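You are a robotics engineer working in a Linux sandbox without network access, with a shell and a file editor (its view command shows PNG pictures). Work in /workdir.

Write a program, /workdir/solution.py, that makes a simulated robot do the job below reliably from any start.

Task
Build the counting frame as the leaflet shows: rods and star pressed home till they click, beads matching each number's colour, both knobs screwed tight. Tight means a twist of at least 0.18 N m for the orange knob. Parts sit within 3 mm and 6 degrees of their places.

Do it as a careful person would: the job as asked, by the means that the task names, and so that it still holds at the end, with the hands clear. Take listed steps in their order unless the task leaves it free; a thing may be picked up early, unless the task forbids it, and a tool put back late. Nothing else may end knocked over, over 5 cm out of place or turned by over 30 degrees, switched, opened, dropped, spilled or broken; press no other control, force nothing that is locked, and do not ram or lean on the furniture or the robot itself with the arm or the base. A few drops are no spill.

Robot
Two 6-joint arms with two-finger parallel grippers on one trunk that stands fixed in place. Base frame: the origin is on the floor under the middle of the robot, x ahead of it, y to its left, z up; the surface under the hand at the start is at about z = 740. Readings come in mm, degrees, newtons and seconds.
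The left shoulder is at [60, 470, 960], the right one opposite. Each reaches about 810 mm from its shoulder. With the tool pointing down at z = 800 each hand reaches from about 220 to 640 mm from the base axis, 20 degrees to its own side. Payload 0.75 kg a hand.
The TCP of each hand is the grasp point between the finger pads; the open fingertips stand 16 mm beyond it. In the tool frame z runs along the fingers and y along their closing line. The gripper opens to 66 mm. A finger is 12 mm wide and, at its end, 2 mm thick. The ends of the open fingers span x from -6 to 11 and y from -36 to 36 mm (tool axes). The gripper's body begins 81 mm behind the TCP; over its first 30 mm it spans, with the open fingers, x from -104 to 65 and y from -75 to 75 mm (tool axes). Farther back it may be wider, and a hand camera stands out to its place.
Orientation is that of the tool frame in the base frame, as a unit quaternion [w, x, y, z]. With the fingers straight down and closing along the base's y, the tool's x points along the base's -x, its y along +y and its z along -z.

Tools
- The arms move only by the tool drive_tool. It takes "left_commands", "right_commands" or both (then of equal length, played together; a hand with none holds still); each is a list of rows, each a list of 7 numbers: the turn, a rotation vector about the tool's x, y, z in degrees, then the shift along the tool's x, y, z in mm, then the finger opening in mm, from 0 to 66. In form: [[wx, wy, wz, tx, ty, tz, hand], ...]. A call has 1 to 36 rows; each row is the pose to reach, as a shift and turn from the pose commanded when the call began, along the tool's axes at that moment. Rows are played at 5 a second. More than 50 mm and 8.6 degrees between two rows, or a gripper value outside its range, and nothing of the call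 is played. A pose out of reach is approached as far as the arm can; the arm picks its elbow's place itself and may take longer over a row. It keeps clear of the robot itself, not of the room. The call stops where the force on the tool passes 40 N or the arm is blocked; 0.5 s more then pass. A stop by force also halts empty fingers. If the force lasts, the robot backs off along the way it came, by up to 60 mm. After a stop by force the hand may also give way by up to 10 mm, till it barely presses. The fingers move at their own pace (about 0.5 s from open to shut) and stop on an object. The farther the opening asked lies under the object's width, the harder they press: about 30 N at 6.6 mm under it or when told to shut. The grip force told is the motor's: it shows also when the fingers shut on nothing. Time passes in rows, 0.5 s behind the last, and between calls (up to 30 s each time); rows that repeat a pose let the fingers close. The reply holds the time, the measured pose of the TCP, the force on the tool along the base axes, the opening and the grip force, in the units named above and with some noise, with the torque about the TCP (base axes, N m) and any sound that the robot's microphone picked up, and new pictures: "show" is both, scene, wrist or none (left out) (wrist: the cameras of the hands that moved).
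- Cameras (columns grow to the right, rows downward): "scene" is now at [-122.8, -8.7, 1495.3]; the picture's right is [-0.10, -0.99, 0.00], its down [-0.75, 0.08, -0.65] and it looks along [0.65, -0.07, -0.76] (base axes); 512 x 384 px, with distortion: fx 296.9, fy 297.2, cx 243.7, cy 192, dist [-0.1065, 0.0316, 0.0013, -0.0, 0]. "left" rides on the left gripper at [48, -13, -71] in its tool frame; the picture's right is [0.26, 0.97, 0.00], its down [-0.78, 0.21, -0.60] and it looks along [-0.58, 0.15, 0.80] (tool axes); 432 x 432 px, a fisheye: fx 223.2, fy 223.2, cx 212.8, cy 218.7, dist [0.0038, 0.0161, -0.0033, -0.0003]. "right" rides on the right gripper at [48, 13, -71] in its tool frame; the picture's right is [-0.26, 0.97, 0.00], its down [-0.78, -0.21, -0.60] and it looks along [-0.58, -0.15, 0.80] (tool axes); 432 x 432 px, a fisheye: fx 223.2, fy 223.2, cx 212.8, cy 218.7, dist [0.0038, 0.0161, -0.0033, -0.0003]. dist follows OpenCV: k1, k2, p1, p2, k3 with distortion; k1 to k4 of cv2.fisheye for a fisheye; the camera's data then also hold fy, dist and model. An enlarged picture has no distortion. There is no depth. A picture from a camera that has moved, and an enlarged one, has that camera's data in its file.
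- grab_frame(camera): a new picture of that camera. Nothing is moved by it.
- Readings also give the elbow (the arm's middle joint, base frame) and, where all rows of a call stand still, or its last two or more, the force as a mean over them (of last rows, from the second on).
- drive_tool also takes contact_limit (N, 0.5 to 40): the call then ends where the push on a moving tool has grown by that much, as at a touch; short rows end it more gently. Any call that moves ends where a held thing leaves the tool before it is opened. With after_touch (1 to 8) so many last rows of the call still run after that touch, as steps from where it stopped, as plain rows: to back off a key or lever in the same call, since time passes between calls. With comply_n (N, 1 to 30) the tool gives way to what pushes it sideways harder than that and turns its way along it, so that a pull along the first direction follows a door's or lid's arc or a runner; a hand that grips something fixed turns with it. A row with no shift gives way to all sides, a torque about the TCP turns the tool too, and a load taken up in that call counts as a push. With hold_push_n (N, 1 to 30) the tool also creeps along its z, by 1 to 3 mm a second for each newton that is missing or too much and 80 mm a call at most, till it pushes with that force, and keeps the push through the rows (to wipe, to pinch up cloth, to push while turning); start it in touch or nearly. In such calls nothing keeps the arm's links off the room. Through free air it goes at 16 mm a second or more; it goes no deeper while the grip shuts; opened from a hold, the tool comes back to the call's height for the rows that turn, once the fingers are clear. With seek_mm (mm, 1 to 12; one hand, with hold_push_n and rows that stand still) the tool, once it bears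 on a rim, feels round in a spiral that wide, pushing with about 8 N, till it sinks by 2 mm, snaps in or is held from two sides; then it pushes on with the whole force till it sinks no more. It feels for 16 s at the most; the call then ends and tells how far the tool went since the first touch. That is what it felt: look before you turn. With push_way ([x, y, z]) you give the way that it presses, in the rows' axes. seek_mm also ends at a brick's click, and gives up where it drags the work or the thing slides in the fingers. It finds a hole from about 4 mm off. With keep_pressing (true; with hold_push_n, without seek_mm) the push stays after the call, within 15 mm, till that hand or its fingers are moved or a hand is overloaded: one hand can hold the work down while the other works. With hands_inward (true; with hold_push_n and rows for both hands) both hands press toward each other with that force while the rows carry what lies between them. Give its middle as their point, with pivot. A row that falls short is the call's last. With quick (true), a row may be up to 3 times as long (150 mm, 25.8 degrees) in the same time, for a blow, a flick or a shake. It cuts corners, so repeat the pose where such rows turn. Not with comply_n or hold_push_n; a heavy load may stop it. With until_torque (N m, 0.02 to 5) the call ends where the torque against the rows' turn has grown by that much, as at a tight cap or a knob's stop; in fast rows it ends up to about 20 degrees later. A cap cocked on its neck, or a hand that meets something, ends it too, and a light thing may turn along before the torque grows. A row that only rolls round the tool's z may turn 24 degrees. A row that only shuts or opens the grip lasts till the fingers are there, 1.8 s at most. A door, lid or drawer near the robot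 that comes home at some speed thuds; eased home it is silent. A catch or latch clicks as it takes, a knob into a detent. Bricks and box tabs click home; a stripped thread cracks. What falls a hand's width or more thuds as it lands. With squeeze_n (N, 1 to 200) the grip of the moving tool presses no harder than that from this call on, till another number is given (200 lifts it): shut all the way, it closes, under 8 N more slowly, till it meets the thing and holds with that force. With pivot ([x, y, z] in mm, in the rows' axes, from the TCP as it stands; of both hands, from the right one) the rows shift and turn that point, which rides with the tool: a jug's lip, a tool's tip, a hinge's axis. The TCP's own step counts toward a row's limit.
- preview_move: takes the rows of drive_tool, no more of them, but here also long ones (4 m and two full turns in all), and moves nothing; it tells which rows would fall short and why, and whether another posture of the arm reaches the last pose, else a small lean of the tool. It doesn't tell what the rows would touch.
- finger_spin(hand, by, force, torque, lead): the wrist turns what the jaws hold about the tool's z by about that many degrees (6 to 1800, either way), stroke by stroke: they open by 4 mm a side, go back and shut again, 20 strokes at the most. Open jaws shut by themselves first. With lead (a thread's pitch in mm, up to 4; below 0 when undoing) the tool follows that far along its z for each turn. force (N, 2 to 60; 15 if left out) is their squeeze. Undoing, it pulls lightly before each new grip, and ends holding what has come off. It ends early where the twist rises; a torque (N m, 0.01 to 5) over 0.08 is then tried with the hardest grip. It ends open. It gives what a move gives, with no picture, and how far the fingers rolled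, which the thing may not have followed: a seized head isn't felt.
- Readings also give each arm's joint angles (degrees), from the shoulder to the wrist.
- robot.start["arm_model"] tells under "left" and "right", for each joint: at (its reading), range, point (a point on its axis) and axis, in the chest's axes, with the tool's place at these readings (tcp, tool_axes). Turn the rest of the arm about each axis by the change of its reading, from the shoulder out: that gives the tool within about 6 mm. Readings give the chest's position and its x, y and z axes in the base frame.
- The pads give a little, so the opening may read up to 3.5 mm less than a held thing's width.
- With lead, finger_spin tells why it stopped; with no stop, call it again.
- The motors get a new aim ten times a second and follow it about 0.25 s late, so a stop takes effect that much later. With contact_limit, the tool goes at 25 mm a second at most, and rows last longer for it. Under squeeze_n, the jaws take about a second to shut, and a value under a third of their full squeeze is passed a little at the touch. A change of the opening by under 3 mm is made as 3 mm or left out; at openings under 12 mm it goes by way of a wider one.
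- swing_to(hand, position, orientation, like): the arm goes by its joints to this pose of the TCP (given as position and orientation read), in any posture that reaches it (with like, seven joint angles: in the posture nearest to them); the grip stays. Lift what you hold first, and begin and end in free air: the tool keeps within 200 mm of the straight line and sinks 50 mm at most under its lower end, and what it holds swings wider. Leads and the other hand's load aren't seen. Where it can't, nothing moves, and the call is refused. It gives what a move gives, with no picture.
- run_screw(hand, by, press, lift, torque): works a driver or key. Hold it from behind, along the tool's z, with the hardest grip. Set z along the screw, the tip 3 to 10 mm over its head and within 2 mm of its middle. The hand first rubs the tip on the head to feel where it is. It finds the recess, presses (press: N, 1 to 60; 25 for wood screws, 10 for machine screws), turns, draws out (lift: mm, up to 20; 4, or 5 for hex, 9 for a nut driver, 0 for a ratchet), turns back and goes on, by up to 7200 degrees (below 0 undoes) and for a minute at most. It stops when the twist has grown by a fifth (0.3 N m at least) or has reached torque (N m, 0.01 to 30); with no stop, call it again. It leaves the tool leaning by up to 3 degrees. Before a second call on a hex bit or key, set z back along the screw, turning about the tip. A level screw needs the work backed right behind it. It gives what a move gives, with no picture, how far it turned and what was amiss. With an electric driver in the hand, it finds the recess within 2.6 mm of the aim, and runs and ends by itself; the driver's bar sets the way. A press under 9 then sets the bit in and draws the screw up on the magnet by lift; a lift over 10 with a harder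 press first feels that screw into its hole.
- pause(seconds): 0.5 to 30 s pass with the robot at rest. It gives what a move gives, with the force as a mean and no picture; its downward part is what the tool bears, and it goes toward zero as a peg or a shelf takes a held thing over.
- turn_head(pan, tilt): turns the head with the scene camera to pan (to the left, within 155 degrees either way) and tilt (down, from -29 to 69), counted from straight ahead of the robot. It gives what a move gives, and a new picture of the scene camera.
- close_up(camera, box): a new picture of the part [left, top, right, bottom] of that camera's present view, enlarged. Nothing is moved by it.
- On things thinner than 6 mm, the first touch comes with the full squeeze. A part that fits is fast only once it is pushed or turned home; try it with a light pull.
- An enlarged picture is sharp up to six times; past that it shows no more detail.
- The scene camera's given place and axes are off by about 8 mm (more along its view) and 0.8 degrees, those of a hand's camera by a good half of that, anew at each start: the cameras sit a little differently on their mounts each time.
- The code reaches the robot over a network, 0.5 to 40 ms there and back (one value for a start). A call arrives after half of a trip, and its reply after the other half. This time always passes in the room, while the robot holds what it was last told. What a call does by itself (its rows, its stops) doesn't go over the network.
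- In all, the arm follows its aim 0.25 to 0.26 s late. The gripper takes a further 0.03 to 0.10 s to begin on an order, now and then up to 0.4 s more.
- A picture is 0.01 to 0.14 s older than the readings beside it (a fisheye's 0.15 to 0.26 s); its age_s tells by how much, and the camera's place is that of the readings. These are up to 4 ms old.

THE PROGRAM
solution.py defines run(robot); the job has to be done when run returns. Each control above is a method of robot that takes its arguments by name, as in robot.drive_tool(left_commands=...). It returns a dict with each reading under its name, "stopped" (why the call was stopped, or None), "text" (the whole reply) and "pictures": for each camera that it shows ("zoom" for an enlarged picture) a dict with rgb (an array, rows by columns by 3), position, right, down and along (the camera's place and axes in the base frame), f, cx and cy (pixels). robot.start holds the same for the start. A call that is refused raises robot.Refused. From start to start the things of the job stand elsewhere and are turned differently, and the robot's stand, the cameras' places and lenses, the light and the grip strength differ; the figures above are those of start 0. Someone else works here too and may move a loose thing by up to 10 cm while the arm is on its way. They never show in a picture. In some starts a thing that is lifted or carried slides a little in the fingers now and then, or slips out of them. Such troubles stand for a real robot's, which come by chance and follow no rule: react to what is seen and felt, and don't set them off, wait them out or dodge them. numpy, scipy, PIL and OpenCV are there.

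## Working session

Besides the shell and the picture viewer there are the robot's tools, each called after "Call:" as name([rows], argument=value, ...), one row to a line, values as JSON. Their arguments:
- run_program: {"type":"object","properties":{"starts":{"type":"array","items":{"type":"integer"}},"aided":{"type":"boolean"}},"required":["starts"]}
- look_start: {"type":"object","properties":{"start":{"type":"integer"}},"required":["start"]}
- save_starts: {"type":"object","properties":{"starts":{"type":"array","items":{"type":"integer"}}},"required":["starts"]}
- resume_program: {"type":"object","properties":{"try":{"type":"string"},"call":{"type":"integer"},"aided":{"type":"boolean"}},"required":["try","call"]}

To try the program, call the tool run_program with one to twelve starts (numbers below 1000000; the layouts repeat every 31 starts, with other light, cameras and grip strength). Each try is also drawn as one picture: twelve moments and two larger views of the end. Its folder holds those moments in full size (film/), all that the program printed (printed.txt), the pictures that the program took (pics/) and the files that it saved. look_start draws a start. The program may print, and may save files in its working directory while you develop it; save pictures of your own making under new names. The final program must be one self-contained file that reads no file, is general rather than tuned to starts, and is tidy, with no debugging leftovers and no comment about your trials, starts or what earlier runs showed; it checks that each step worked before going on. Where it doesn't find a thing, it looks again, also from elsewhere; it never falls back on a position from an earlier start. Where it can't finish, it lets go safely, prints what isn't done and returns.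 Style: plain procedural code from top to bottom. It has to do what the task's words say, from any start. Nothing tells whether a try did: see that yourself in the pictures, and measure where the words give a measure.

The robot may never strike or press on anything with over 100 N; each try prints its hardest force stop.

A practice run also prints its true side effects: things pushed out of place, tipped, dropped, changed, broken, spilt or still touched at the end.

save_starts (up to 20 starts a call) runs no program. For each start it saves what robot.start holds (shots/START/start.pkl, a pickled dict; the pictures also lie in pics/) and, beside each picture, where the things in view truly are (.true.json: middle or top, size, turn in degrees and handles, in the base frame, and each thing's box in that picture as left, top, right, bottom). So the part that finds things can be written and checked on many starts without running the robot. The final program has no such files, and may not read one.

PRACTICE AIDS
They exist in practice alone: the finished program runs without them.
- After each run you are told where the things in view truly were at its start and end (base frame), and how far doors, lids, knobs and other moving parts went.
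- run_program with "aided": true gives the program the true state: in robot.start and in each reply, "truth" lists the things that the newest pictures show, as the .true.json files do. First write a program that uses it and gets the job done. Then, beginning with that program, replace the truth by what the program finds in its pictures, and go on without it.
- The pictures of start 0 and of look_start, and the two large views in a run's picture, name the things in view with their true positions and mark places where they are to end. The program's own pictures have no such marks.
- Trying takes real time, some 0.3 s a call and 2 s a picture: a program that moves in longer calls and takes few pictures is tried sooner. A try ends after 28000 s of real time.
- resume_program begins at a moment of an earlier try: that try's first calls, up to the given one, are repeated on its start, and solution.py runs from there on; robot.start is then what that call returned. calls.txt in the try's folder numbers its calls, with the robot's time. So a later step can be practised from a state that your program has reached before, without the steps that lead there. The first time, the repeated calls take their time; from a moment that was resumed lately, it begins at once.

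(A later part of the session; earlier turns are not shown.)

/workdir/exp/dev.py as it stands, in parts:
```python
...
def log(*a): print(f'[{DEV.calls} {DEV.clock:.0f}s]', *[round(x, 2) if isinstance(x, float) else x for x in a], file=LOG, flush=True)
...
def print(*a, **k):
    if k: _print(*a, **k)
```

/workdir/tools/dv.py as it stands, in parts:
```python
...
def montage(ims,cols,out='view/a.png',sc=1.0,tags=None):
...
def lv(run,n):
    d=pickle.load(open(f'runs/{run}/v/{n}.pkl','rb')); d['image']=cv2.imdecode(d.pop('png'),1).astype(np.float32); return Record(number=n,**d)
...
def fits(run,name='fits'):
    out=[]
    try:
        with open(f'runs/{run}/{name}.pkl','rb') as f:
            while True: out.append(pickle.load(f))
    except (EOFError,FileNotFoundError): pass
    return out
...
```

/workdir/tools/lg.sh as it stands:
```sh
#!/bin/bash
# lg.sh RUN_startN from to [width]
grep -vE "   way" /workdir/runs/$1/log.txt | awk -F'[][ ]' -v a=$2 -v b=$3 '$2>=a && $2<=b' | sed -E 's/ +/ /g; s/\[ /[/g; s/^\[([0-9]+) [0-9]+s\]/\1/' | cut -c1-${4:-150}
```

```bash
cd /workdir && tools/lg.sh 045_start9 150 226 170 | grep -v -E "way \[|borne|settle" | head -40; grep -h "peg " runs/045_start*/log.txt | tr '\n' ' '
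```

```text
150 load rail support 0.88 137 1 step [-0.79 -0.37 -0.25 -0.03 0.01 0. ] grip [-0.74 -0.37 14.8 ]
150 peg 7.4977384
150 hover 2.78 [63.23 36.43 65.45 -2.76 76.68 -25.21]
151 INJECTED DROP rail [434.38 -84.84 869.43]
152 * drive_tool heard: thud
153 MISHAP the held thing left the tool
166 survey [('rod', 579, -378, 813, 1.0, 0.89), ('rod', 479, -377, 813, 1.0, 0.86), ('rod', 529, -378, 813, 1.0, 0.79), ('rod', 629, -379, 813, 1.0, 0.67), ('rail', 432, 
169 frame 1.0 259 259 [0. 0. 0.] [0.22 -0.96 -0.99 -0.14 -0.06 -0.22]
170 look rail support 0.31 48 step [-4.44 -8.48 -1.98 -0.86 1.21 -0.3 ]
171 look rail support 0.29 44 step [3.62 -4.83 8.09 -3.98 -7.93 -1.37]
171 NOT THERE rail
184 survey [('rod', 529, -378, 813, 1.0, 0.94), ('rod', 579, -379, 813, 1.0, 0.86), ('rod', 478, -377, 813, 1.0, 0.83), ('rod', 629, -379, 813, 1.0, 0.7), ('rail', 432, -
184 plans rail 5.69 5.69 None
184 PICK rail right 5.69 46.0 [46.89 51.63 66.7 -2.68 60.68 -4.67] tilt 0.53 [431.6 -84.54 749.4 ]
187 look rail support 1.0 130 step [3.44 -1.57 -2.02 -0.63 -1.51 -0. ]
189 grip 27.0 28.01 [0.91 0.12 -0.49 0.04 -0.09 -0.14] 32.8
193 load rail support 0.86 134 1 step [0.18 -0.42 -0.03 -0.09 -0.18 -0.02] grip [0.87 -0.42 10.97]
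193 peg 4.9687977
193 hover 2.77 [63.49 36.98 65.22 -3.13 76.4 -24.99]
196 frame 0.73 161 163 [0. 0. 0.] [-0.2 -1.03 -1.17 -0.15 -0.03 -0.42]
197 load rail support 0.89 138 1 step [-0.01 0.07 0.03 0.04 -1.04 -0.44] grip [0.86 -0.34 11.01]
202 mate [0. 0. 0.] [-0.61 -0.75 -2.47 -0. -0. 0.03] depth 5.53 [-2.7 -5.2 -1.3] 27.0
203 slid 19.0 18.67 [-1.1 -1.8 1.3]
209 frame 0.9 232 228 [0. 0. 0.] [-0.2 -1. -1.15 -0.07 -0.03 -0.42]
210 look rail support 0.61 91 step [0.62 0.97 0.13 0.03 0.23 0.03]
210 rail off [0.62 0.97 0.13 0.03 0.23 0.03]
210 CHECKPOINT knob_1
210 plans knob -52.43 1.19 [400. 60. 752.53]
210 PICK knob right 1.19 46.0 [37. 38.2 99.41 -41.48 51.25 121.79] tilt 29.95 [465.47 -303.91 755.34]
213 look knob support 1.0 57 step [-0.5 -0.44 3.51 1.13 0.42 0. ]
217 grip 26.4 28.0 [0.52 -0.27 -1.41 0.05 -0.08 -0.19] 32.9
220 load knob support 0.65 40 1 step [-1.12 -0.41 -0.11 -0.21 -0.21 0.11] grip [0.39 -0.41 11.45]
221 INJECTED DROP knob [462.72 -303.97 858.54]
222 * drive_tool heard: thud
223 MISHAP the held thing left the tool
[203 282s] peg 6.2864246 [248 336s] peg 8.649048 [146 188s] peg 3.098344 [189 239s] peg 8.138948 [170 221s] peg 6.107313 [214 273s] peg 0.15085912 [228 300s] peg 6.1383553 [138 176s] peg 8.105708 [182 229s] peg 7.473204 [179 234s] peg 5.9220643 [221 284s] peg 5.833997 [150 196s] peg 7.4977384 [193 247s] peg 4.9687977 
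```

```bash
cd /workdir && tools/lg.sh 045_start1 378 480 200 | grep -v -E "way \[|borne" | sed -E "s/\('(rod|purple|blue|red|green)'[^)]*\),? ?//g" | head -60
```

```text
378 twists [0.32 0.29 0.22 0.23 0.29 0.41 0.37]
378 TWIST 0.29 0.01
381 CHECKPOINT knob_2
381 plans knob -12.07 2.66 [400. -90. 752.34]
381 PICK knob right 2.66 46.0 [24.01 49.96 70.61 -21.6 60.26 94.35] tilt 19.96 [575.67 -314.71 755.58]
387 look knob support 1.0 54 step [0.89 -0.77 2.29 1.57 0.47 -0. ]
388 settle [-1.33 1.89 5.22 0. -0. 0.13]
389 settle [-0.94 0.38 0.98 0. -0. 0.17]
390 settle [-1.8 -0.18 -2.75 -0. 0. -0.22]
391 settle [-0.16 0.87 0.48 0. -0. 0.01]
392 grip 26.4 28.0 [0.42 -1.34 -0.16 -0.29 0.21 -0.01] 29.7
395 load knob support 0.64 38 1 step [-0.34 0.14 -0.14 -0.2 -0.36 0.08] grip [2.14 0.14 12.56]
396 INJECTED DROP knob [487.27 -177.08 826.01]
398 MISHAP the held thing left the tool
411 survey [('knob', 474, -126, 756, 1.0, 1.0), ('star', 6
411 plans knob 5.9 5.9 None
411 PICK knob right 5.9 46.0 [39.56 50.17 67.27 0.77 62.56 -6.27] tilt 0.88 [473.8 -126.34 756.35]
414 look knob support 1.0 62 step [8.53 -1.95 -9.08 1.37 -1.73 -0. ]
415 settle [-2.96 0.07 0.88 0. 0. 0.23]
416 settle [0.77 0.88 2.8 0. -0. -0.04]
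417 settle [-0.85 0.04 -0.42 -0. 0. -0.04]
418 settle [-0.24 0.35 -0.01 -0. -0. -0.14]
419 grip 26.4 28.0 [0.45 -0.46 0.22 -0.06 -0.01 0.14] 29.7
420 hover 2.96 [55.63 15.01 99.4 1.52 66.29 0.71]
423 frame 0.81 204 210 [0. 0. 0.] [1.43 0.13 0.21 0.07 -0.14 -0.31]
424 load knob support 0.52 33 21 step [0.58 0.05 -0.52 0.05 0.03 -0.06] grip [0.57 0.05 13.19]
425 settle [-2.37 1.42 1.27 0. -0. -0.06]
426 settle [-1.34 -0.54 -0.86 0. 0. -0.15]
427 settle [-1.05 -0.8 1.47 0. -0. 0.2 ]
428 settle [1.12 -0.04 0.36 -0. 0. 0.04]
429 mate knob [-0.06 0.28 0.18 0. -0. 0.02] depth 2.18 [-0.4 -0.6 -0.7] 26.4
430 thread [0.43 -1.02 -2.29] [-0.2 0.4 2. ]
431 thread [1.68 -0.61 -3.59] [1.3 1.5 1.2] 26.4
436 look knob support 0.81 51 step [1.19 -0.13 -2.12 -0.79 0.17 0. ]
437 settle [-2.39 1.38 1.42 0. -0. -0.08]
438 settle [-1.19 -1.68 0.21 -0. 0. -0.08]
439 settle [-0.07 -0.35 -0.08 -0. -0. 0.06]
440 knob grip 26.4 [-0.83 1.04 -1.49] [-0.62 0.05 -0.11]
440 knob height 2.88 False
446 look knob support 0.81 51 step [0.07 1.16 -0.13 0.28 0.12 0. ]
447 settle [-2.31 0.71 0.99 -0. 0. -0.18]
448 settle [-1.82 -0.8 0.48 0. 0. 0.33]
449 settle [0.38 -0.72 0.17 0. 0. 0.07]
450 knob grip 26.4 [0.01 1.8 -0.66] [0.49 -0.4 -0.02]
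450 knob height 2.76 False
456 look knob support 0.71 44 step [6.33 2.22 -5.16 2.05 0.65 0. ]
457 settle [-1.96 -0.19 1.46 -0. 0. 0.05]
458 settle [-0.76 0.75 -0.14 0. -0. 0.05]
459 settle [-1.09 0.53 -1.47 0. 0. -0.09]
460 settle [-0.47 -1. 0.44 0. 0. -0.2 ]
461 knob grip 27.1 [6.99 1.38 -6.07] [-0.45 -0.99 0.46]
461 knob height -2.4 False
465 * drive_tool heard: thud, thud, thud
469 twists [0.02 0.02 0.02 0.05]
472 look knob support 0.0 0 step [0. 0. 0. 0. 0. 0.]
472 MISHAP the knob is not where it was
```

```bash
cd /workdir && grep -vE "   way|borne|settle" runs/045_start5/log.txt | awk -F'[][ ]' '$2>=248 && $2<=600' | sed -E "s/\('(rod|purple|blue|red|green)'[^)]*\),? ?//g; s/ +/ /g" | grep -vE "knob grip|look knob support (1.0|0.9)|twists" | cut -c1-170 | head -70
```

```text
[248 332s] MISHAP the held thing left the tool
[261 342s] survey [('knob', 528, -319, 755, 1.0, 1.0), ('star', 619, -327, 749, 1.0, 1.0), ]
[261 342s] plans knob -61.67 1.62 [400. 60. 752.38]
[261 342s] PICK knob right 1.62 46.0 [ 30.93 53.09 67.68 -30.84 73.84 130.78] tilt 29.85 [ 528.08 -319.32 754.88]
[266 354s] grip 26.3 28.0 [ 0.19 0.46 -0.92 0.26 0.07 -0.09] 29.5
[269 357s] load knob support 0.65 40 1 step [-0.46 -0.22 -0.74 -0.18 -0.22 0.13] grip [ 0.39 -0.22 11.71]
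[274 371s] plans knob 5.71 5.71 None
[274 371s] PICK knob left 5.71 46.0 [-49.51 50.23 67.54 -0.2 64.33 -41.75] tilt 0.0 [398.98 58.47 751.82]
[284 394s] grip 26.3 28.0 [ 0.01 -0.66 -0.61 -0.03 0.12 -0.15] 30.2
[285 396s] hover 2.99 [-53.68 19.56 91.87 -0.26 70.83 -0.76]
[288 400s] frame 0.92 228 232 [0. 0. 0.] [-0.66 -0.69 0.35 -0.21 -0.09 -0.17]
[289 400s] load knob support 0.67 42 1 step [ 0. -0.3 0.09 -0.03 0.58 0.03] grip [ 0.04 -0.3 12.98]
[293 409s] mate knob [-0.8 0.16 -1.87 0. 0. -0.24] depth 0.13 [-0.5 2. 1.2] 26.3
[294 410s] thread [ 0.9 -0.16 -0.13] [-1.1 1.6 5.1]
[295 413s] thread [ 1.4 -0. -0.73] [ 1.8 -1.2 3. ] 26.3
[301 420s] knob height 6.57 False
[308 432s] knob height 5.48 False
[317 447s] knob height 4.51 False
[327 464s] knob height 3.23 False
[334 475s] knob height 2.05 False
[344 492s] knob height 1.19 False
[345 495s] * drive_tool stopped in row 10 (left hand): the torque grew by the amount asked; the commanded pose is now the measured one
[359 512s] knob height 0.54 True
[366 518s] TWIST 0.24 0.0
[369 522s] CHECKPOINT knob_2
[375 532s] frame 0.56 132 137 [0. 0. 0.] [ 1.86 1.34 0.46 0.17 -0.09 -1.1 ]
[376 532s] look knob support 0.0 0 step [0. 0. 0. 0. 0. 0.]
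[376 532s] NOT THERE knob
[389 540s] survey [('knob', 416, 144, 757, 1.0, 0.78), ('star', 619, -327, 749, 1.0, 1.0), ]
[389 540s] plans knob -52.32 1.48 [400. -60. 752.38]
[389 540s] PICK knob left 1.48 46.0 [-36.43 34.18 101.71 -24.01 32.64 60.31] tilt 19.53 [416.22 144.21 757.27]
[392 550s] look knob support 0.0 0 step [0. 0. 0. 0. 0. 0.]
[392 550s] MISHAP the knob is not where it was
[405 559s] survey [('star', 619, -327, 749, 1.0, 1.0), ]
[411 559s] search knob []
[414 569s] search knob []
[417 574s] search knob [(403, -23, 753, 0.92)]
[417 574s] plans knob 4.68 4.68 None
[417 574s] PICK knob right 4.68 46.0 [ 54.96 57.56 52.96 -4.34 67.87 -35.65] tilt 0.77 [402.92 -23.44 753.38]
[424 590s] grip 26.3 28.0 [ 0.04 1.06 -1.42 -0.08 0.03 -0.11] 29.9
[425 592s] hover 2.89 [58.68 16.17 97.66 -3.98 64. 4.14]
[428 597s] frame 0.66 165 164 [0. 0. 0.] [-0.2 0.57 0.17 0.12 -0.11 -0.29]
[429 597s] load knob support 0.56 35 1 step [-0.93 -0.31 0.45 0.1 1.09 0.02] grip [ 0.05 -0.31 12.49]
[432 604s] mate knob [ 0.04 -0.13 -0.42 -0. 0. -0.22] depth 1.58 [-1.1 0.5 0.2] 26.3
[433 605s] thread [-0.39 -0.23 -1.96] [-0.7 -1. 0. ]
[434 607s] thread [-1.72 -0.23 -3.76] [0.1 0. 1.5] 26.3
[439 614s] look knob support 0.87 54 step [-2.4 0.7 -2.37 -0.48 1.32 -0. ]
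[440 615s] knob height 2.63 False
[446 625s] look knob support 0.87 54 step [-0.3 0.43 0.08 -0.38 0.65 0. ]
[447 626s] knob height 2.71 False
[453 636s] look knob support 0.87 54 step [ 0.38 0.25 0.11 -0.15 0.67 -0. ]
[454 638s] knob height 2.81 False
[460 648s] look knob support 0.89 55 step [-0.17 0.2 0.15 0.05 0.15 0. ]
[464 655s] knob height 2.96 False
[470 665s] look knob support 0.85 53 step [-0.18 0.25 -0.09 -0.14 0.37 0. ]
[471 666s] knob height 2.87 False
[477 677s] look knob support 0.85 53 step [ 0.31 -0.5 -0.05 -0.06 -0.21 0. ]
[478 678s] knob height 2.82 False
[484 688s] look knob support 0.85 53 step [ 0.11 1.56 -0.33 -0.01 0.5 -0. ]
[485 689s] knob height 2.49 False
[491 699s] look knob support 0.85 53 step [-0. -0.14 0.22 0.1 -0.46 0. ]
[492 700s] knob height 2.72 False
[498 710s] look knob support 0.61 38 step [ 8.46 8.62 -0.75 -1.18 4.77 0.03]
[502 718s] knob height 1.96 False
[503 721s] * drive_tool heard: thud | stopped in row 14 (right hand): the held thing left the tool; the commanded pose is now the measured one
[513 732s] look knob support 0.0 0 step [ 0. 0. 0. 0. -0. -0.]
[513 732s] MISHAP the knob is not where it was
[527 741s] survey [('knob', 684, -83, 757, -0.1, 0.88), ('star', 619, -327, 749, 1.0, 1.0), ]
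[530 749s] frame 0.57 135 138 [0. 0. 0.] [-0.52 0.48 0.41 0.17 -0.08 -0.32]
[531 749s] look knob support 0.0 0 step [0. 0. 0. 0. 0. 0.]
```

```bash
cd /workdir && cat tools/dv.py | head -50; ls runs/045_start5/v | sort -n | tr '\n' ' ' | tail -c 500; ls runs/045_start1/v | sort -n | tr '\n' ' ' | tail -c 900
```

```text
import sys; sys.path.insert(0,'/workdir')
import pickle, cv2, numpy as np
from core import *
np.set_printoptions(precision=2,suppress=True,linewidth=200)
def montage(ims,cols,out='view/a.png',sc=1.0,tags=None):
    H=max(i.shape[0] for i in ims); W=max(i.shape[1] for i in ims); t=[]
    for k,i in enumerate(ims):
        c=np.zeros((H,W,3),np.uint8); c[:i.shape[0],:i.shape[1]]=np.clip(i,0,255)
        if sc!=1: c=cv2.resize(c,None,fx=sc,fy=sc,interpolation=cv2.INTER_CUBIC if sc>1 else cv2.INTER_AREA)
        if tags: cv2.putText(c,str(tags[k]),(3,12),0,0.45,(0,0,0),3); cv2.putText(c,str(tags[k]),(3,12),0,0.45,(255,255,0),1)
        t.append(c)
    while len(t)%cols: t.append(np.zeros_like(t[0]))
    cv2.imwrite(out,np.vstack([np.hstack(t[i:i+cols]) for i in range(0,len(t),cols)])[:,:,::-1])
S14=(3,7,8,10,12,14,16,17)
def d14(s): return pickle.load(open(f'runs/014_start{s}/d.pkl','rb'))
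def overlay(view,parts,sc=1):
    im=np.clip(view.image,0,255).astype(np.uint8)
    if sc!=1: im=cv2.resize(im,None,fx=sc,fy=sc,interpolation=cv2.INTER_CUBIC)
    for part in parts:
        if part is None: continue
        for P,T,k in part.shape(carry(inverse(part.pose),view.pose[:3,3])):
            if not len(P): continue
            P=carry(part.pose,P); n,d,f,sh,px=find_edges(view,P,T@part.pose[:3,:3].T,k,1.0)
            for uv,g in zip((project(view,P)+.5)*sc-.5,f&(abs(d)<2.5*np.hypot(.12,.4*px))):
                if abs(uv).max()<3000: cv2.circle(im,tuple(np.round(uv*16).astype(int)),12,(0,255,255) if g else (255,0,255),-1,cv2.LINE_AA,4)
    return im
def job14(s):
    D=d14(s); job=Record(table=740.,empty_holes=[0,1,2,3],scene=Record(side='scene',balance=None,error=np.zeros(6),given=picture_pose(D['scene']),lens=D['scene']))
    for h in('left','right'): setattr(job,h,Record(side=h,balance=None,error=np.zeros(21),**D[h]))
    V=D['views']; V=[V[1],V[0]]+V[2:]
    views=[new_view(getattr(job,v['tag'] if v['tag'] in('left','right') else 'scene'),v['raw'],v['focal'],v['centre'],v['pose'],v['joints']) for v in V]
    T=D['truth'][0]+(D['truth'][1] or [])
    return job,views,T
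def labels(view):
    im=np.clip(view.image*0.4,0,255).astype(np.uint8)
    for k,c in dict(purple=(200,0,255),blue=(0,80,255),red=(255,0,0),green=(0,255,0),orange=(255,140,0),yellow=(255,255,0)).items(): im[painted(view.image,k)]=c
    return im
def lv(run,n):
    d=pickle.load(open(f'runs/{run}/v/{n}.pkl','rb')); d['image']=cv2.imdecode(d.pop('png'),1).astype(np.float32); return Record(number=n,**d)
def lvs(run):
    import os
    return sorted(int(f[:-4]) for f in os.listdir(f'runs/{run}/v'))
def ck(run,name): return pickle.load(open(f'runs/{run}/ck_{name}.pkl','rb'))[0]
def fits(run,name='fits'):
    out=[]
    try:
        with open(f'runs/{run}/{name}.pkl','rb') as f:
            while True: out.append(pickle.load(f))
    except (EOFError,FileNotFoundError): pass
    return out
pkl 410.pkl 411.pkl 414.pkl 417.pkl 422.pkl 428.pkl 429.pkl 439.pkl 446.pkl 453.pkl 460.pkl 470.pkl 477.pkl 484.pkl 491.pkl 498.pkl 513.pkl 520.pkl 521.pkl 522.pkl 523.pkl 524.pkl 525.pkl 526.pkl 527.pkl 530.pkl 531.pkl 537.pkl 538.pkl 539.pkl 540.pkl 541.pkl 542.pkl 543.pkl 544.pkl 545.pkl 546.pkl 547.pkl 548.pkl 549.pkl 550.pkl 551.pkl 552.pkl 553.pkl 554.pkl 555.pkl 556.pkl 557.pkl 558.pkl 561.pkl 564.pkl 567.pkl 570.pkl 573.pkl 578.pkl 581.pkl 584.pkl 587.pkl 590.pkl 593.pkl 594.pkl 597.pkl pkl 395.pkl 404.pkl 405.pkl 406.pkl 407.pkl 408.pkl 409.pkl 410.pkl 411.pkl 414.pkl 423.pkl 424.pkl 436.pkl 446.pkl 456.pkl 472.pkl 478.pkl 479.pkl 480.pkl 481.pkl 482.pkl 483.pkl 484.pkl 485.pkl 488.pkl 489.pkl 495.pkl 496.pkl 497.pkl 498.pkl 499.pkl 500.pkl 501.pkl 502.pkl 505.pkl 511.pkl 512.pkl 513.pkl 514.pkl 515.pkl 516.pkl 517.pkl 518.pkl 519.pkl 520.pkl 521.pkl 522.pkl 523.pkl 524.pkl 527.pkl 530.pkl 533.pkl 536.pkl 539.pkl 544.pkl 547.pkl 550.pkl 553.pkl 556.pkl 559.pkl 560.pkl 566.pkl 567.pkl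 568.pkl 569.pkl 570.pkl 571.pkl 572.pkl 573.pkl 574.pkl 575.pkl 576.pkl 577.pkl 578.pkl 579.pkl 582.pkl 588.pkl 589.pkl 590.pkl 591.pkl 592.pkl 593.pkl 594.pkl 595.pkl 596.pkl 597.pkl 598.pkl 599.pkl 600.pkl 601.pkl 604.pkl 607.pkl 610.pkl 613.pkl 616.pkl 621.pkl 624.pkl 627.pkl 630.pkl 633.pkl 636.pkl 637.pkl 643.pkl 644.pkl 645.pkl 646.pkl 647.pkl 648.pkl 649.pkl 650.pkl 653.pkl 656.pkl 
```

```bash
cd /workdir && cat > /tmp/m.py <<'E'
import sys; sys.path.insert(0,'/workdir/tools'); sys.path.insert(0,'/workdir')
from dv import *
L=[('045_start5',n) for n in (392,422,429,439,446,498)]+[('045_start1',n) for n in (387,395,414,424,436,456)]
ims=[]
for r,n in L:
    try: im=lv(r,n).image
    except Exception as e: print(e); im=np.zeros((10,10,3),np.float32)
    ims.append(cv2.resize(im,(220,220)))
montage(ims,6,tags=[f'{r[-1]}:{n}' for r,n in L])
E
python3 /tmp/m.py
```

```text
(no output)
```

View /workdir/view/a.png

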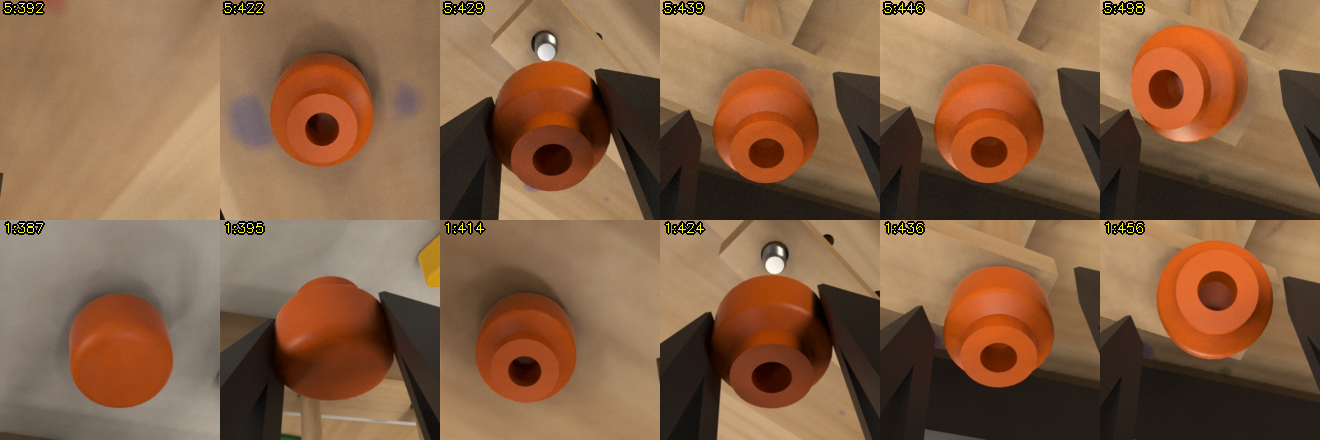

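```bash
cd /workdir && cat > tools/lg2.sh <<'E'
#!/bin/bash
# lg2.sh RUN_startN from to kind [width]: short log with the survey cut down to one kind
grep -vE "   way|borne|settle|knob grip|twists|\] frame |CHECKPOINT| press | slid |hover" /workdir/runs/$1/log.txt | awk -F'[][ ]' -v a=$2 -v b=$3 '$2>=a && $2<=b' | python3 -c "
import sys,re
for l in sys.stdin:
    l=re.sub(r\"\('(?!$4)\w+',[^)]*\),? ?\",'',l.rstrip()).replace(\"'$4', \",'')
    l=re.sub(r'(\d+\.\d)\d+',r'\1',l); l=re.sub(r' +',' ',l).replace('[ ','['); l=re.sub(r'^\[(\d+) \d+s\]',r'\1',l)
    print(l[:${5:-150}])"
E
chmod +x tools/lg2.sh; tools/lg2.sh 045_start7 140 450 rod | grep -vE "mate|heard: snap| grip |load rod" | head -60
```

```text
142 look rod plain 0.8 support 0.8 85 step [4.0 -4.7 0.2 -0.1 0.2 -0. ]
146 INJECTED DROP rod [567.0 -421.3 981.3]
147 * drive_tool heard: thud
148 MISHAP the held thing left the tool
158 survey [(535, -506, 813, 1.0, 0.9), (629, -505, 813, 1.0, 0.9), (484, -504, 813, 1.0, 0.6), (449, -474, 813, 1.0, 0.6), ]
162 look rod plain 0.1 support 0.4 36 step [-17.4 -18.5 -0.1 -0.1 0.2 -0. ]
162 NOT THERE rod
175 survey [(535, -506, 813, 1.0, 0.9), (635, -509, 813, 1.0, 0.9), (484, -504, 813, 1.0, 0.6), (449, -474, 813, 1.0, 0.5), ]
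175 plans rod 5.5 5.5 None
175 PICK rod right 5.5 26.0 [-0.1 10.6 117.1 -0.1 41.7 -0.1] tilt 10.0 [448.6 -473.7 812.5]
178 look rod plain 0.2 support 0.6 62 step [13.8 -8.4 -1.4 -0. 0.0 -0. ]
178 MISHAP the rod is not where it was
191 survey [(635, -510, 813, 1.0, 0.9), (535, -506, 813, 1.0, 0.9), (484, -504, 813, 1.0, 0.6), ]
191 plans rod 5.5 5.5 None
191 PICK rod right 5.5 26.0 [-3.7 43.4 61.2 0.4 64.9 -3.8] tilt 10.0 [635.1 -509.5 812.5]
194 look rod plain 0.9 support 0.9 90 step [-1.2 -0.1 -1.0 -0.2 0.1 0. ]
222 look rod plain 1.1 support 0.9 80 step [-0.4 0.6 -0.5 0.0 -0.2 -0. ]
222 on top left [-1.2 0.5 -0. ] [-0.5 0.0 -0. ] 0.0
231 plans rod 5.9 5.9 None
231 PICK rod right 5.9 26.0 [-3.8 30.0 84.8 -0.3 64.7 -3.7] tilt 0.0 [534.6 -505.8 812.6]
236 look rod plain 0.9 support 0.8 77 step [-1.7 -0.2 -0.0 -0.1 0.1 0. ]
263 look rod plain 1.1 support 0.9 79 step [-0.4 0.3 -1.3 0.1 -0.3 0. ]
263 on top left [-2.3 0.6 -0. ] [-1.4 0.5 -0. ] 0.0
272 plans rod 5.9 5.9 None
272 PICK rod right 5.9 26.0 [-4.0 21.6 99.1 -0.4 58.8 -3.9 ] tilt 0.0 [484.4 -503.8 812.5]
277 look rod plain 0.8 support 0.8 74 step [-0.6 -0.8 -1.6 -0.3 -0.2 -0. ]
302 look rod plain 0.0 support 0.4 36 step [-10.4 17.4 -1.3 0.2 0.6 0. ]
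302 NOT THERE rod
315 survey []
321 search rod [(582, -550, 748, 0.6), (550, -532, 748, 0.2)]
321 plans rod 0.5 0.5 None
321 PICK rod right 0.5 26.0 [-28.7 52.0 75.8 44.4 64.4 61.0] tilt 40.0 [582.1 -549.8 748.0]
324 look rod plain 0.2 support 0.3 53 step [-5.1 20.2 14.6 72.7 162.8 -23.9]
324 MISHAP the rod is not where it was
337 survey []
343 search rod [(547, -532, 748, 0.2), (612, -534, 748, 0.2), (553, -557, 748, 0.2)]
343 plans rod -90.3 -22.3 [460. -210. 744.5]
343 PICK rod right -22.3 17.0 [-6.3 51.0 66.4 -0.4 62.1 -3.2] tilt 0.0 [546.6 -532.1 748.0]
346 look rod plain 0.2 support 0.5 65 step [6.1 5.8 -2.8 -179.7 8.7 -0.5]
346 MISHAP the rod is not where it was
359 survey []
365 search rod [(615, -534, 748, 0.2), (546, -554, 748, 0.2)]
365 plans rod -65.7 -27.8 [460. -180. 744.5]
365 MISHAP no hand can take the rod as it lies
373 survey []
379 search rod []
382 search rod []
385 search rod [(355, 73, 805, 0.3)]
385 plans rod 5.0 5.0 None
385 PICK rod right 5.0 26.0 [62.2 46.5 58.7 -0.5 54.4 2.3] tilt 19.8 [354.8 73.2 804.5]
390 look rod plain 0.0 support 0.3 37 step [-6.8 1.2 -1.6 0.0 0.1 0. ]
390 MISHAP the rod is not where it was
403 survey []
409 search rod [(596, -546, 748, 0.2)]
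409 plans rod -24.4 -13.2 [460. -210. 744.5]
409 PICK rod right -13.2 17.0 [-9.5 43.5 81.6 -0.4 54.3 158.6 ] tilt 0.0 [596.1 -546.4 748.0]
412 look rod plain 0.3 support 0.5 61 step [7.0 16.9 14.2 -175.4 -26.9 24.7]
412 MISHAP the rod is not where it was
425 survey []
431 search rod []
```

```bash
cd /workdir && tools/lg2.sh 045_start8 265 500 rod | grep -vE "mate|heard: snap" | head -50; echo; tools/lg2.sh 045_start11 245 405 rod | grep -vE "mate|heard: snap" | head -50
```

```text
268 load rod plain support 0.8 41 step [-0.4 0.2 -0.6 0.0 -0.3 -0. ] pinch [0.0 -0.2 48.2]
269 INJECTED DROP rod [282.9 -33.6 898.8]
271 MISHAP the held thing left the tool
284 survey []
290 search rod [(679, 106, 748, 1.0), (331, -186, 748, 0.3), (700, 101, 748, 0.3), (688, 85, 748, 0.2), (618, -339, 748, 0.2)]
294 look rod plain 0.0 support 0.4 38 step [-14.9 17.9 0.0 -0.0 0.1 -0. ]
294 NOT THERE rod
307 survey []
313 search rod [(679, 106, 748, 1.0), (331, -186, 748, 0.3), (700, 101, 748, 0.3), (620, -339, 748, 0.2)]
313 plans rod -5.1 -30.0 [430. 180. 744.2]
313 PICK rod left -5.1 26.0 [-17.4 64.8 54.2 -64.3 38.5 90.3] tilt 50.0 [679.0 106.2 747.7]
316 look rod plain 0.9 support 0.6 91 step [-2.5 -0.1 -3.4 -0.4 -0.3 -0.3]
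322 grip 6.7 8.0 [4.4 0.6 4.9 -0.8 -0.7 0.6] 32.6
326 load rod plain support 0.4 9 step [9.0 -0.4 7.0 0.2 12.1 0.1] pinch [-11.9 0.5 59.4]
339 load rod plain support 0.1 4 step [-13. 0.5 -5.3 -0.0 -13.3 -0.0] pinch [-11.9 1.0 59.4]
339 MISHAP the rod is not seen in the hand
350 survey []
353 load rod plain support 0.1 3 step [-14.6 1.4 -1.8 0. -13.2 0. ] pinch [-12.7 2.0 63.0]
353 MISHAP the rod is not seen in the hand
364 survey []
368 * drive_tool heard: thud
375 look rod plain -0.0 support 0.3 31 step [6.1 -2.0 0.0 -0.1 -0.1 -0. ]
375 NOT THERE rod
388 survey []
394 search rod [(328, 341, 748, 0.9), (707, -67, 748, 0.5), (706, -6, 748, 0.4), (331, -186, 748, 0.3), (721, 26, 748, 0.2), (703, 192, 748, 0.2), (70
394 plans rod 0.7 0.7 None
394 PICK rod left 0.7 26.0 [-23.7 47.8 84.6 -4.8 84.9 -2. ] tilt 40.0 [328.0 341.0 747.7]
397 look rod plain 1.1 support 0.9 123 step [-1.3 2.5 -4.3 -168.1 63.7 1.4]
397 plans rod -21.0 2.3 [430. 180. 744.2]
397 PICK rod left 2.3 26.0 [-24.4 24.6 121.3 -3.0 32.4 -3.9 ] tilt 0.9 [326.7 343.5 743.4]
400 look rod plain 1.0 support 0.8 98 step [-0.5 0.1 -4.3 -0.4 -1.1 -0.0]
404 grip 6.7 8.0 [1.2 -0.9 1.9 -0.3 -0.2 -0.1] 32.6
408 load rod plain support 1.0 48 step [-3.7 -0.1 -1.0 0. 1.2 0.1] pinch [-13.7 0.2 45.4]
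413 plans rod -0.5 -0.5 None
413 PICK rod left -0.5 26.0 [-16.5 51.8 76.5 -41.7 70.5 130.6 ] tilt 40.0 [431.1 177.4 745.3]
416 look rod plain 0.9 support 0.8 108 step [-7.4 -9.0 -3.2 0.0 -0.0 0.0]
422 grip 6.7 8.0 [3.2 -1.1 5.0 -0.3 -0.9 0.0] 33.3
426 load rod plain support 0.3 18 step [-15.4 1.7 -14.3 -0.0 -20.7 -0.1] pinch [-14.7 1.8 58.0]
426 MISHAP the rod is not seen in the hand
437 survey []
440 load rod plain support 0.5 17 step [-3.8 0.2 4.4 -0.0 0.9 -0.0] pinch [-14.0 0.4 62.8]
465 look rod plain 0.8 support 0.9 80 step [-0.3 0.9 -0.5 -0.2 -0.4 0. ]
465 on top right [-1.4 4.2 -0. ] [-0.6 3.0 -0. ] 0.0
480 look rod plain 0.1 support 0.5 44 step [-15.6 17.0 1.6 -0.0 0.4 0. ]
480 NOT THERE rod
493 survey []
499 search rod [(707, -67, 748, 0.5), (706, -7, 748, 0.4), (333, -186, 748, 0.3), (721, 26, 748, 0.2), (704, 62, 748, 0.2), (703, 192, 748, 0.2), (620
499 plans rod -58.5 -52.5 [340. -270. 744.2]
499 MISHAP no hand can take the rod as it lies
499 FAILED Traceback (most recent call last):

245 load rod plain support 1.0 43 step [-0.8 0.4 0.0 0.2 -1.0 0. ] pinch [1.1 -0.5 48.5]
246 INJECTED DROP rod [143.8 -86.3 928.8]
248 MISHAP the held thing left the tool
261 survey []
267 search rod [(435, -118, 747, 1.1), (214, -107, 747, 0.6), (203, -103, 772, 0.6), (249, -112, 747, 0.3), (236, -108, 772, 0.3), (530, -421, 747, 0.
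271 look rod plain 0.2 support 0.1 16 step [11.7 9.0 2.0 0.3 0.3 0. ]
271 NOT THERE rod
284 survey []
290 search rod [(436, -119, 747, 1.1), (213, -108, 747, 0.6), (202, -104, 772, 0.6), (238, -110, 747, 0.4), (227, -106, 772, 0.4), (592, -426, 747, 0.
290 plans rod -33.6 2.6 [430. -120. 743.0]
290 PICK rod right 2.6 26.0 [39.9 54.9 58.5 2.5 65.9 26.6] tilt 0.0 [435.5 -119.0 746.5]
293 look rod plain 1.1 support 0.9 129 step [2.9 -1.5 -4.4 0.0 -0.7 -0.9]
297 grip 6.6 8.0 [-0.3 -0.9 -1.1 0.0 -0.0 -0.0] 33.1
302 load rod plain support 0.8 50 step [-8.1 0.3 -3.3 -0. 4.0 0.0] pinch [-10.2 -0.4 38.7]
303 * drive_tool heard: thud, thud
308 plans rod -21.2 2.2 [430. -120. 743.0]
308 PICK rod right 2.2 26.0 [37.4 46.4 76.5 2.5 56.4 82.7] tilt 0.0 [429.8 -120.5 743.0]
312 look rod plain 1.1 support 0.8 120 step [5.7 -9.3 1.1 -123.7 130.3 7.6 ]
312 plans rod 0.0 0.0 None
312 PICK rod right 0.0 26.0 [60.3 54. 68.7 -32.6 72.1 -58.9] tilt 35.1 [435.5 -129.8 744.1]
316 look rod plain 1.2 support 0.8 114 step [-1.3 1.6 -3.4 -124.1 130.1 6.0]
316 plans rod -21.2 1.8 [430. -120. 743.0]
316 PICK rod right 1.8 26.0 [36.8 46.4 76.9 1.4 55.9 82.5] tilt 0.9 [434.2 -128.2 740.7]
320 look rod plain 1.2 support 0.9 132 step [-0.3 0.0 1.3 124.6 -129.6 2.4]
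320 plans rod -20.6 2.1 [430. -120. 743.0]
320 PICK rod right 2.1 26.0 [36.7 46.3 76.9 1.8 56.0 81.7] tilt 0.5 [433.8 -128.1 742.0]
323 look rod plain 1.2 support 0.9 127 step [0.0 -0.1 0.1 0.0 0.1 -0.0]
326 grip 6.6 8.0 [1.4 0.2 -1.9 0.1 -0.0 -0.0] 32.5
330 load rod plain support 0.8 52 step [-3.7 -1.0 2.4 0.0 -2.9 -0.5] pinch [-10.2 0.6 45.6]
336 plans rod -22.9 2.1 [430. -120. 743.0]
336 PICK rod right 2.1 26.0 [37.3 46.7 76.1 2.5 56.5 82.7 ] tilt 0.0 [430.8 -120.1 742.5]
339 look rod plain 1.1 support 0.9 127 step [1.6 -4.3 0.0 -123.7 130.5 -0.9]
339 MISHAP the rod could not be taken
352 survey []
358 search rod [(429, -123, 747, 1.1), (389, -91, 747, 0.4), (553, -423, 747, 0.3), (456, -154, 747, 0.2), (519, -420, 747, 0.2)]
358 plans rod -17.6 2.5 [430. -120. 743.0]
358 PICK rod right 2.5 26.0 [37.2 45.4 77.8 2.5 56.1 83.9] tilt 0.0 [428.6 -123.4 746.5]
361 look rod plain 1.1 support 0.9 133 step [3.8 -1.0 -4.9 121.9 -132.0 0.1]
361 plans rod -23.9 1.9 [430. -120. 743.0]
361 PICK rod right 1.9 26.0 [36.9 46.5 76.6 2.4 56.2 82.2] tilt 0.0 [432.4 -124.5 741.6]
364 look rod plain 1.2 support 0.9 128 step [-0.0 0.2 0.7 -0.1 -0.4 0.0]
367 grip 6.6 8.0 [1.8 0.7 -1.5 0.1 0.1 0.2] 32.6
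371 load rod plain support 0.9 56 step [-4.9 -0.7 1.6 0.0 -1.8 -0.6] pinch [-10.6 0.3 44.1]
377 plans rod -20.6 2.4 [430. -120. 743.0]
377 PICK rod right 2.4 26.0 [37.4 46.5 76.2 2.5 56.6 82.7] tilt 0.0 [430.3 -120.1 743.6]
380 look rod plain 1.1 support 0.9 125 step [6.1 -2.3 1.2 123.4 -130.5 1.3]
380 plans rod -14.4 2.5 [430. -120. 743.0]
380 PICK rod right 2.5 26.0 [37.1 46.8 75.1 1.5 57.3 83.0] tilt 0.8 [436.5 -122.4 744.9]
383 look rod plain 1.1 support 0.9 129 step [-0.8 0.5 -2.7 0.5 0.2 0.0]
386 grip 6.6 8.0 [0.9 0.6 -2.0 0.1 -0.0 -0.0] 32.3
```

```bash
cd /workdir && cat exp/r1.py; cat tools/ed.py; cp -r src src_045; cat > /tmp/m.py <<'E'
import sys; sys.path.insert(0,'/workdir/tools'); sys.path.insert(0,'/workdir')
from dv import *
ims=[];tags=[]
for r in ('045_start3','045_start9','045_start14','045_start16'):
    F=[f for f in fits(r) if f[1]=='star' and f[4]>.45]
    ns=[]
    for f in F:
        v=lv(r,f[0])
        if v.side!='scene' and f[0] not in ns: ns.append(f[0])
    for n in ns[:5]:
        ims.append(cv2.resize(lv(r,n).image,(130,130))); tags.append(f'{r[9:]}:{n}')
montage(ims,10,tags=tags)
E
python3 /tmp/m.py
```

```text
def build(job):
    robot = job.robot
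    job.__dict__.update(restore(robot, '/workdir/runs/041_start0/ck_the_top_rail.pkl').__dict__); DEV.calls = 489
    for arm in (job.left, job.right): note(arm, robot.start); arm.opening = arm.width
    job.right.command = read_pose(robot.start, 'right'); job.right.command = shifted(job.right.command, -job.right.bias)
    _ts = take_stock
    def limited(job, kind):
        DEV.stock = getattr(DEV, 'stock', 0) + 1
        if DEV.stock > 3: raise Stuck('enough')
        _ts(job, kind)
    globals()['take_stock'] = limited
    take_stock(job, 'rail')
    install(job, *STEPS[14][1:])
def final_check(job): pass
def new_job(robot): return Record(robot=robot)
def edit(name, *pairs):
    s=open(f'/workdir/src/{name}.py').read()
    for a,b in pairs:
        assert s.count(a)==1,(name,a,s.count(a))
        s=s.replace(a,b)
    open(f'/workdir/src/{name}.py','w').write(s)
def between(name,a,b,new):
    s=open(f'/workdir/src/{name}.py').read(); i=s.index(a); j=s.index(b,i) if b else len(s)
    open(f'/workdir/src/{name}.py','w').write(s[:i]+new+s[j:])
```

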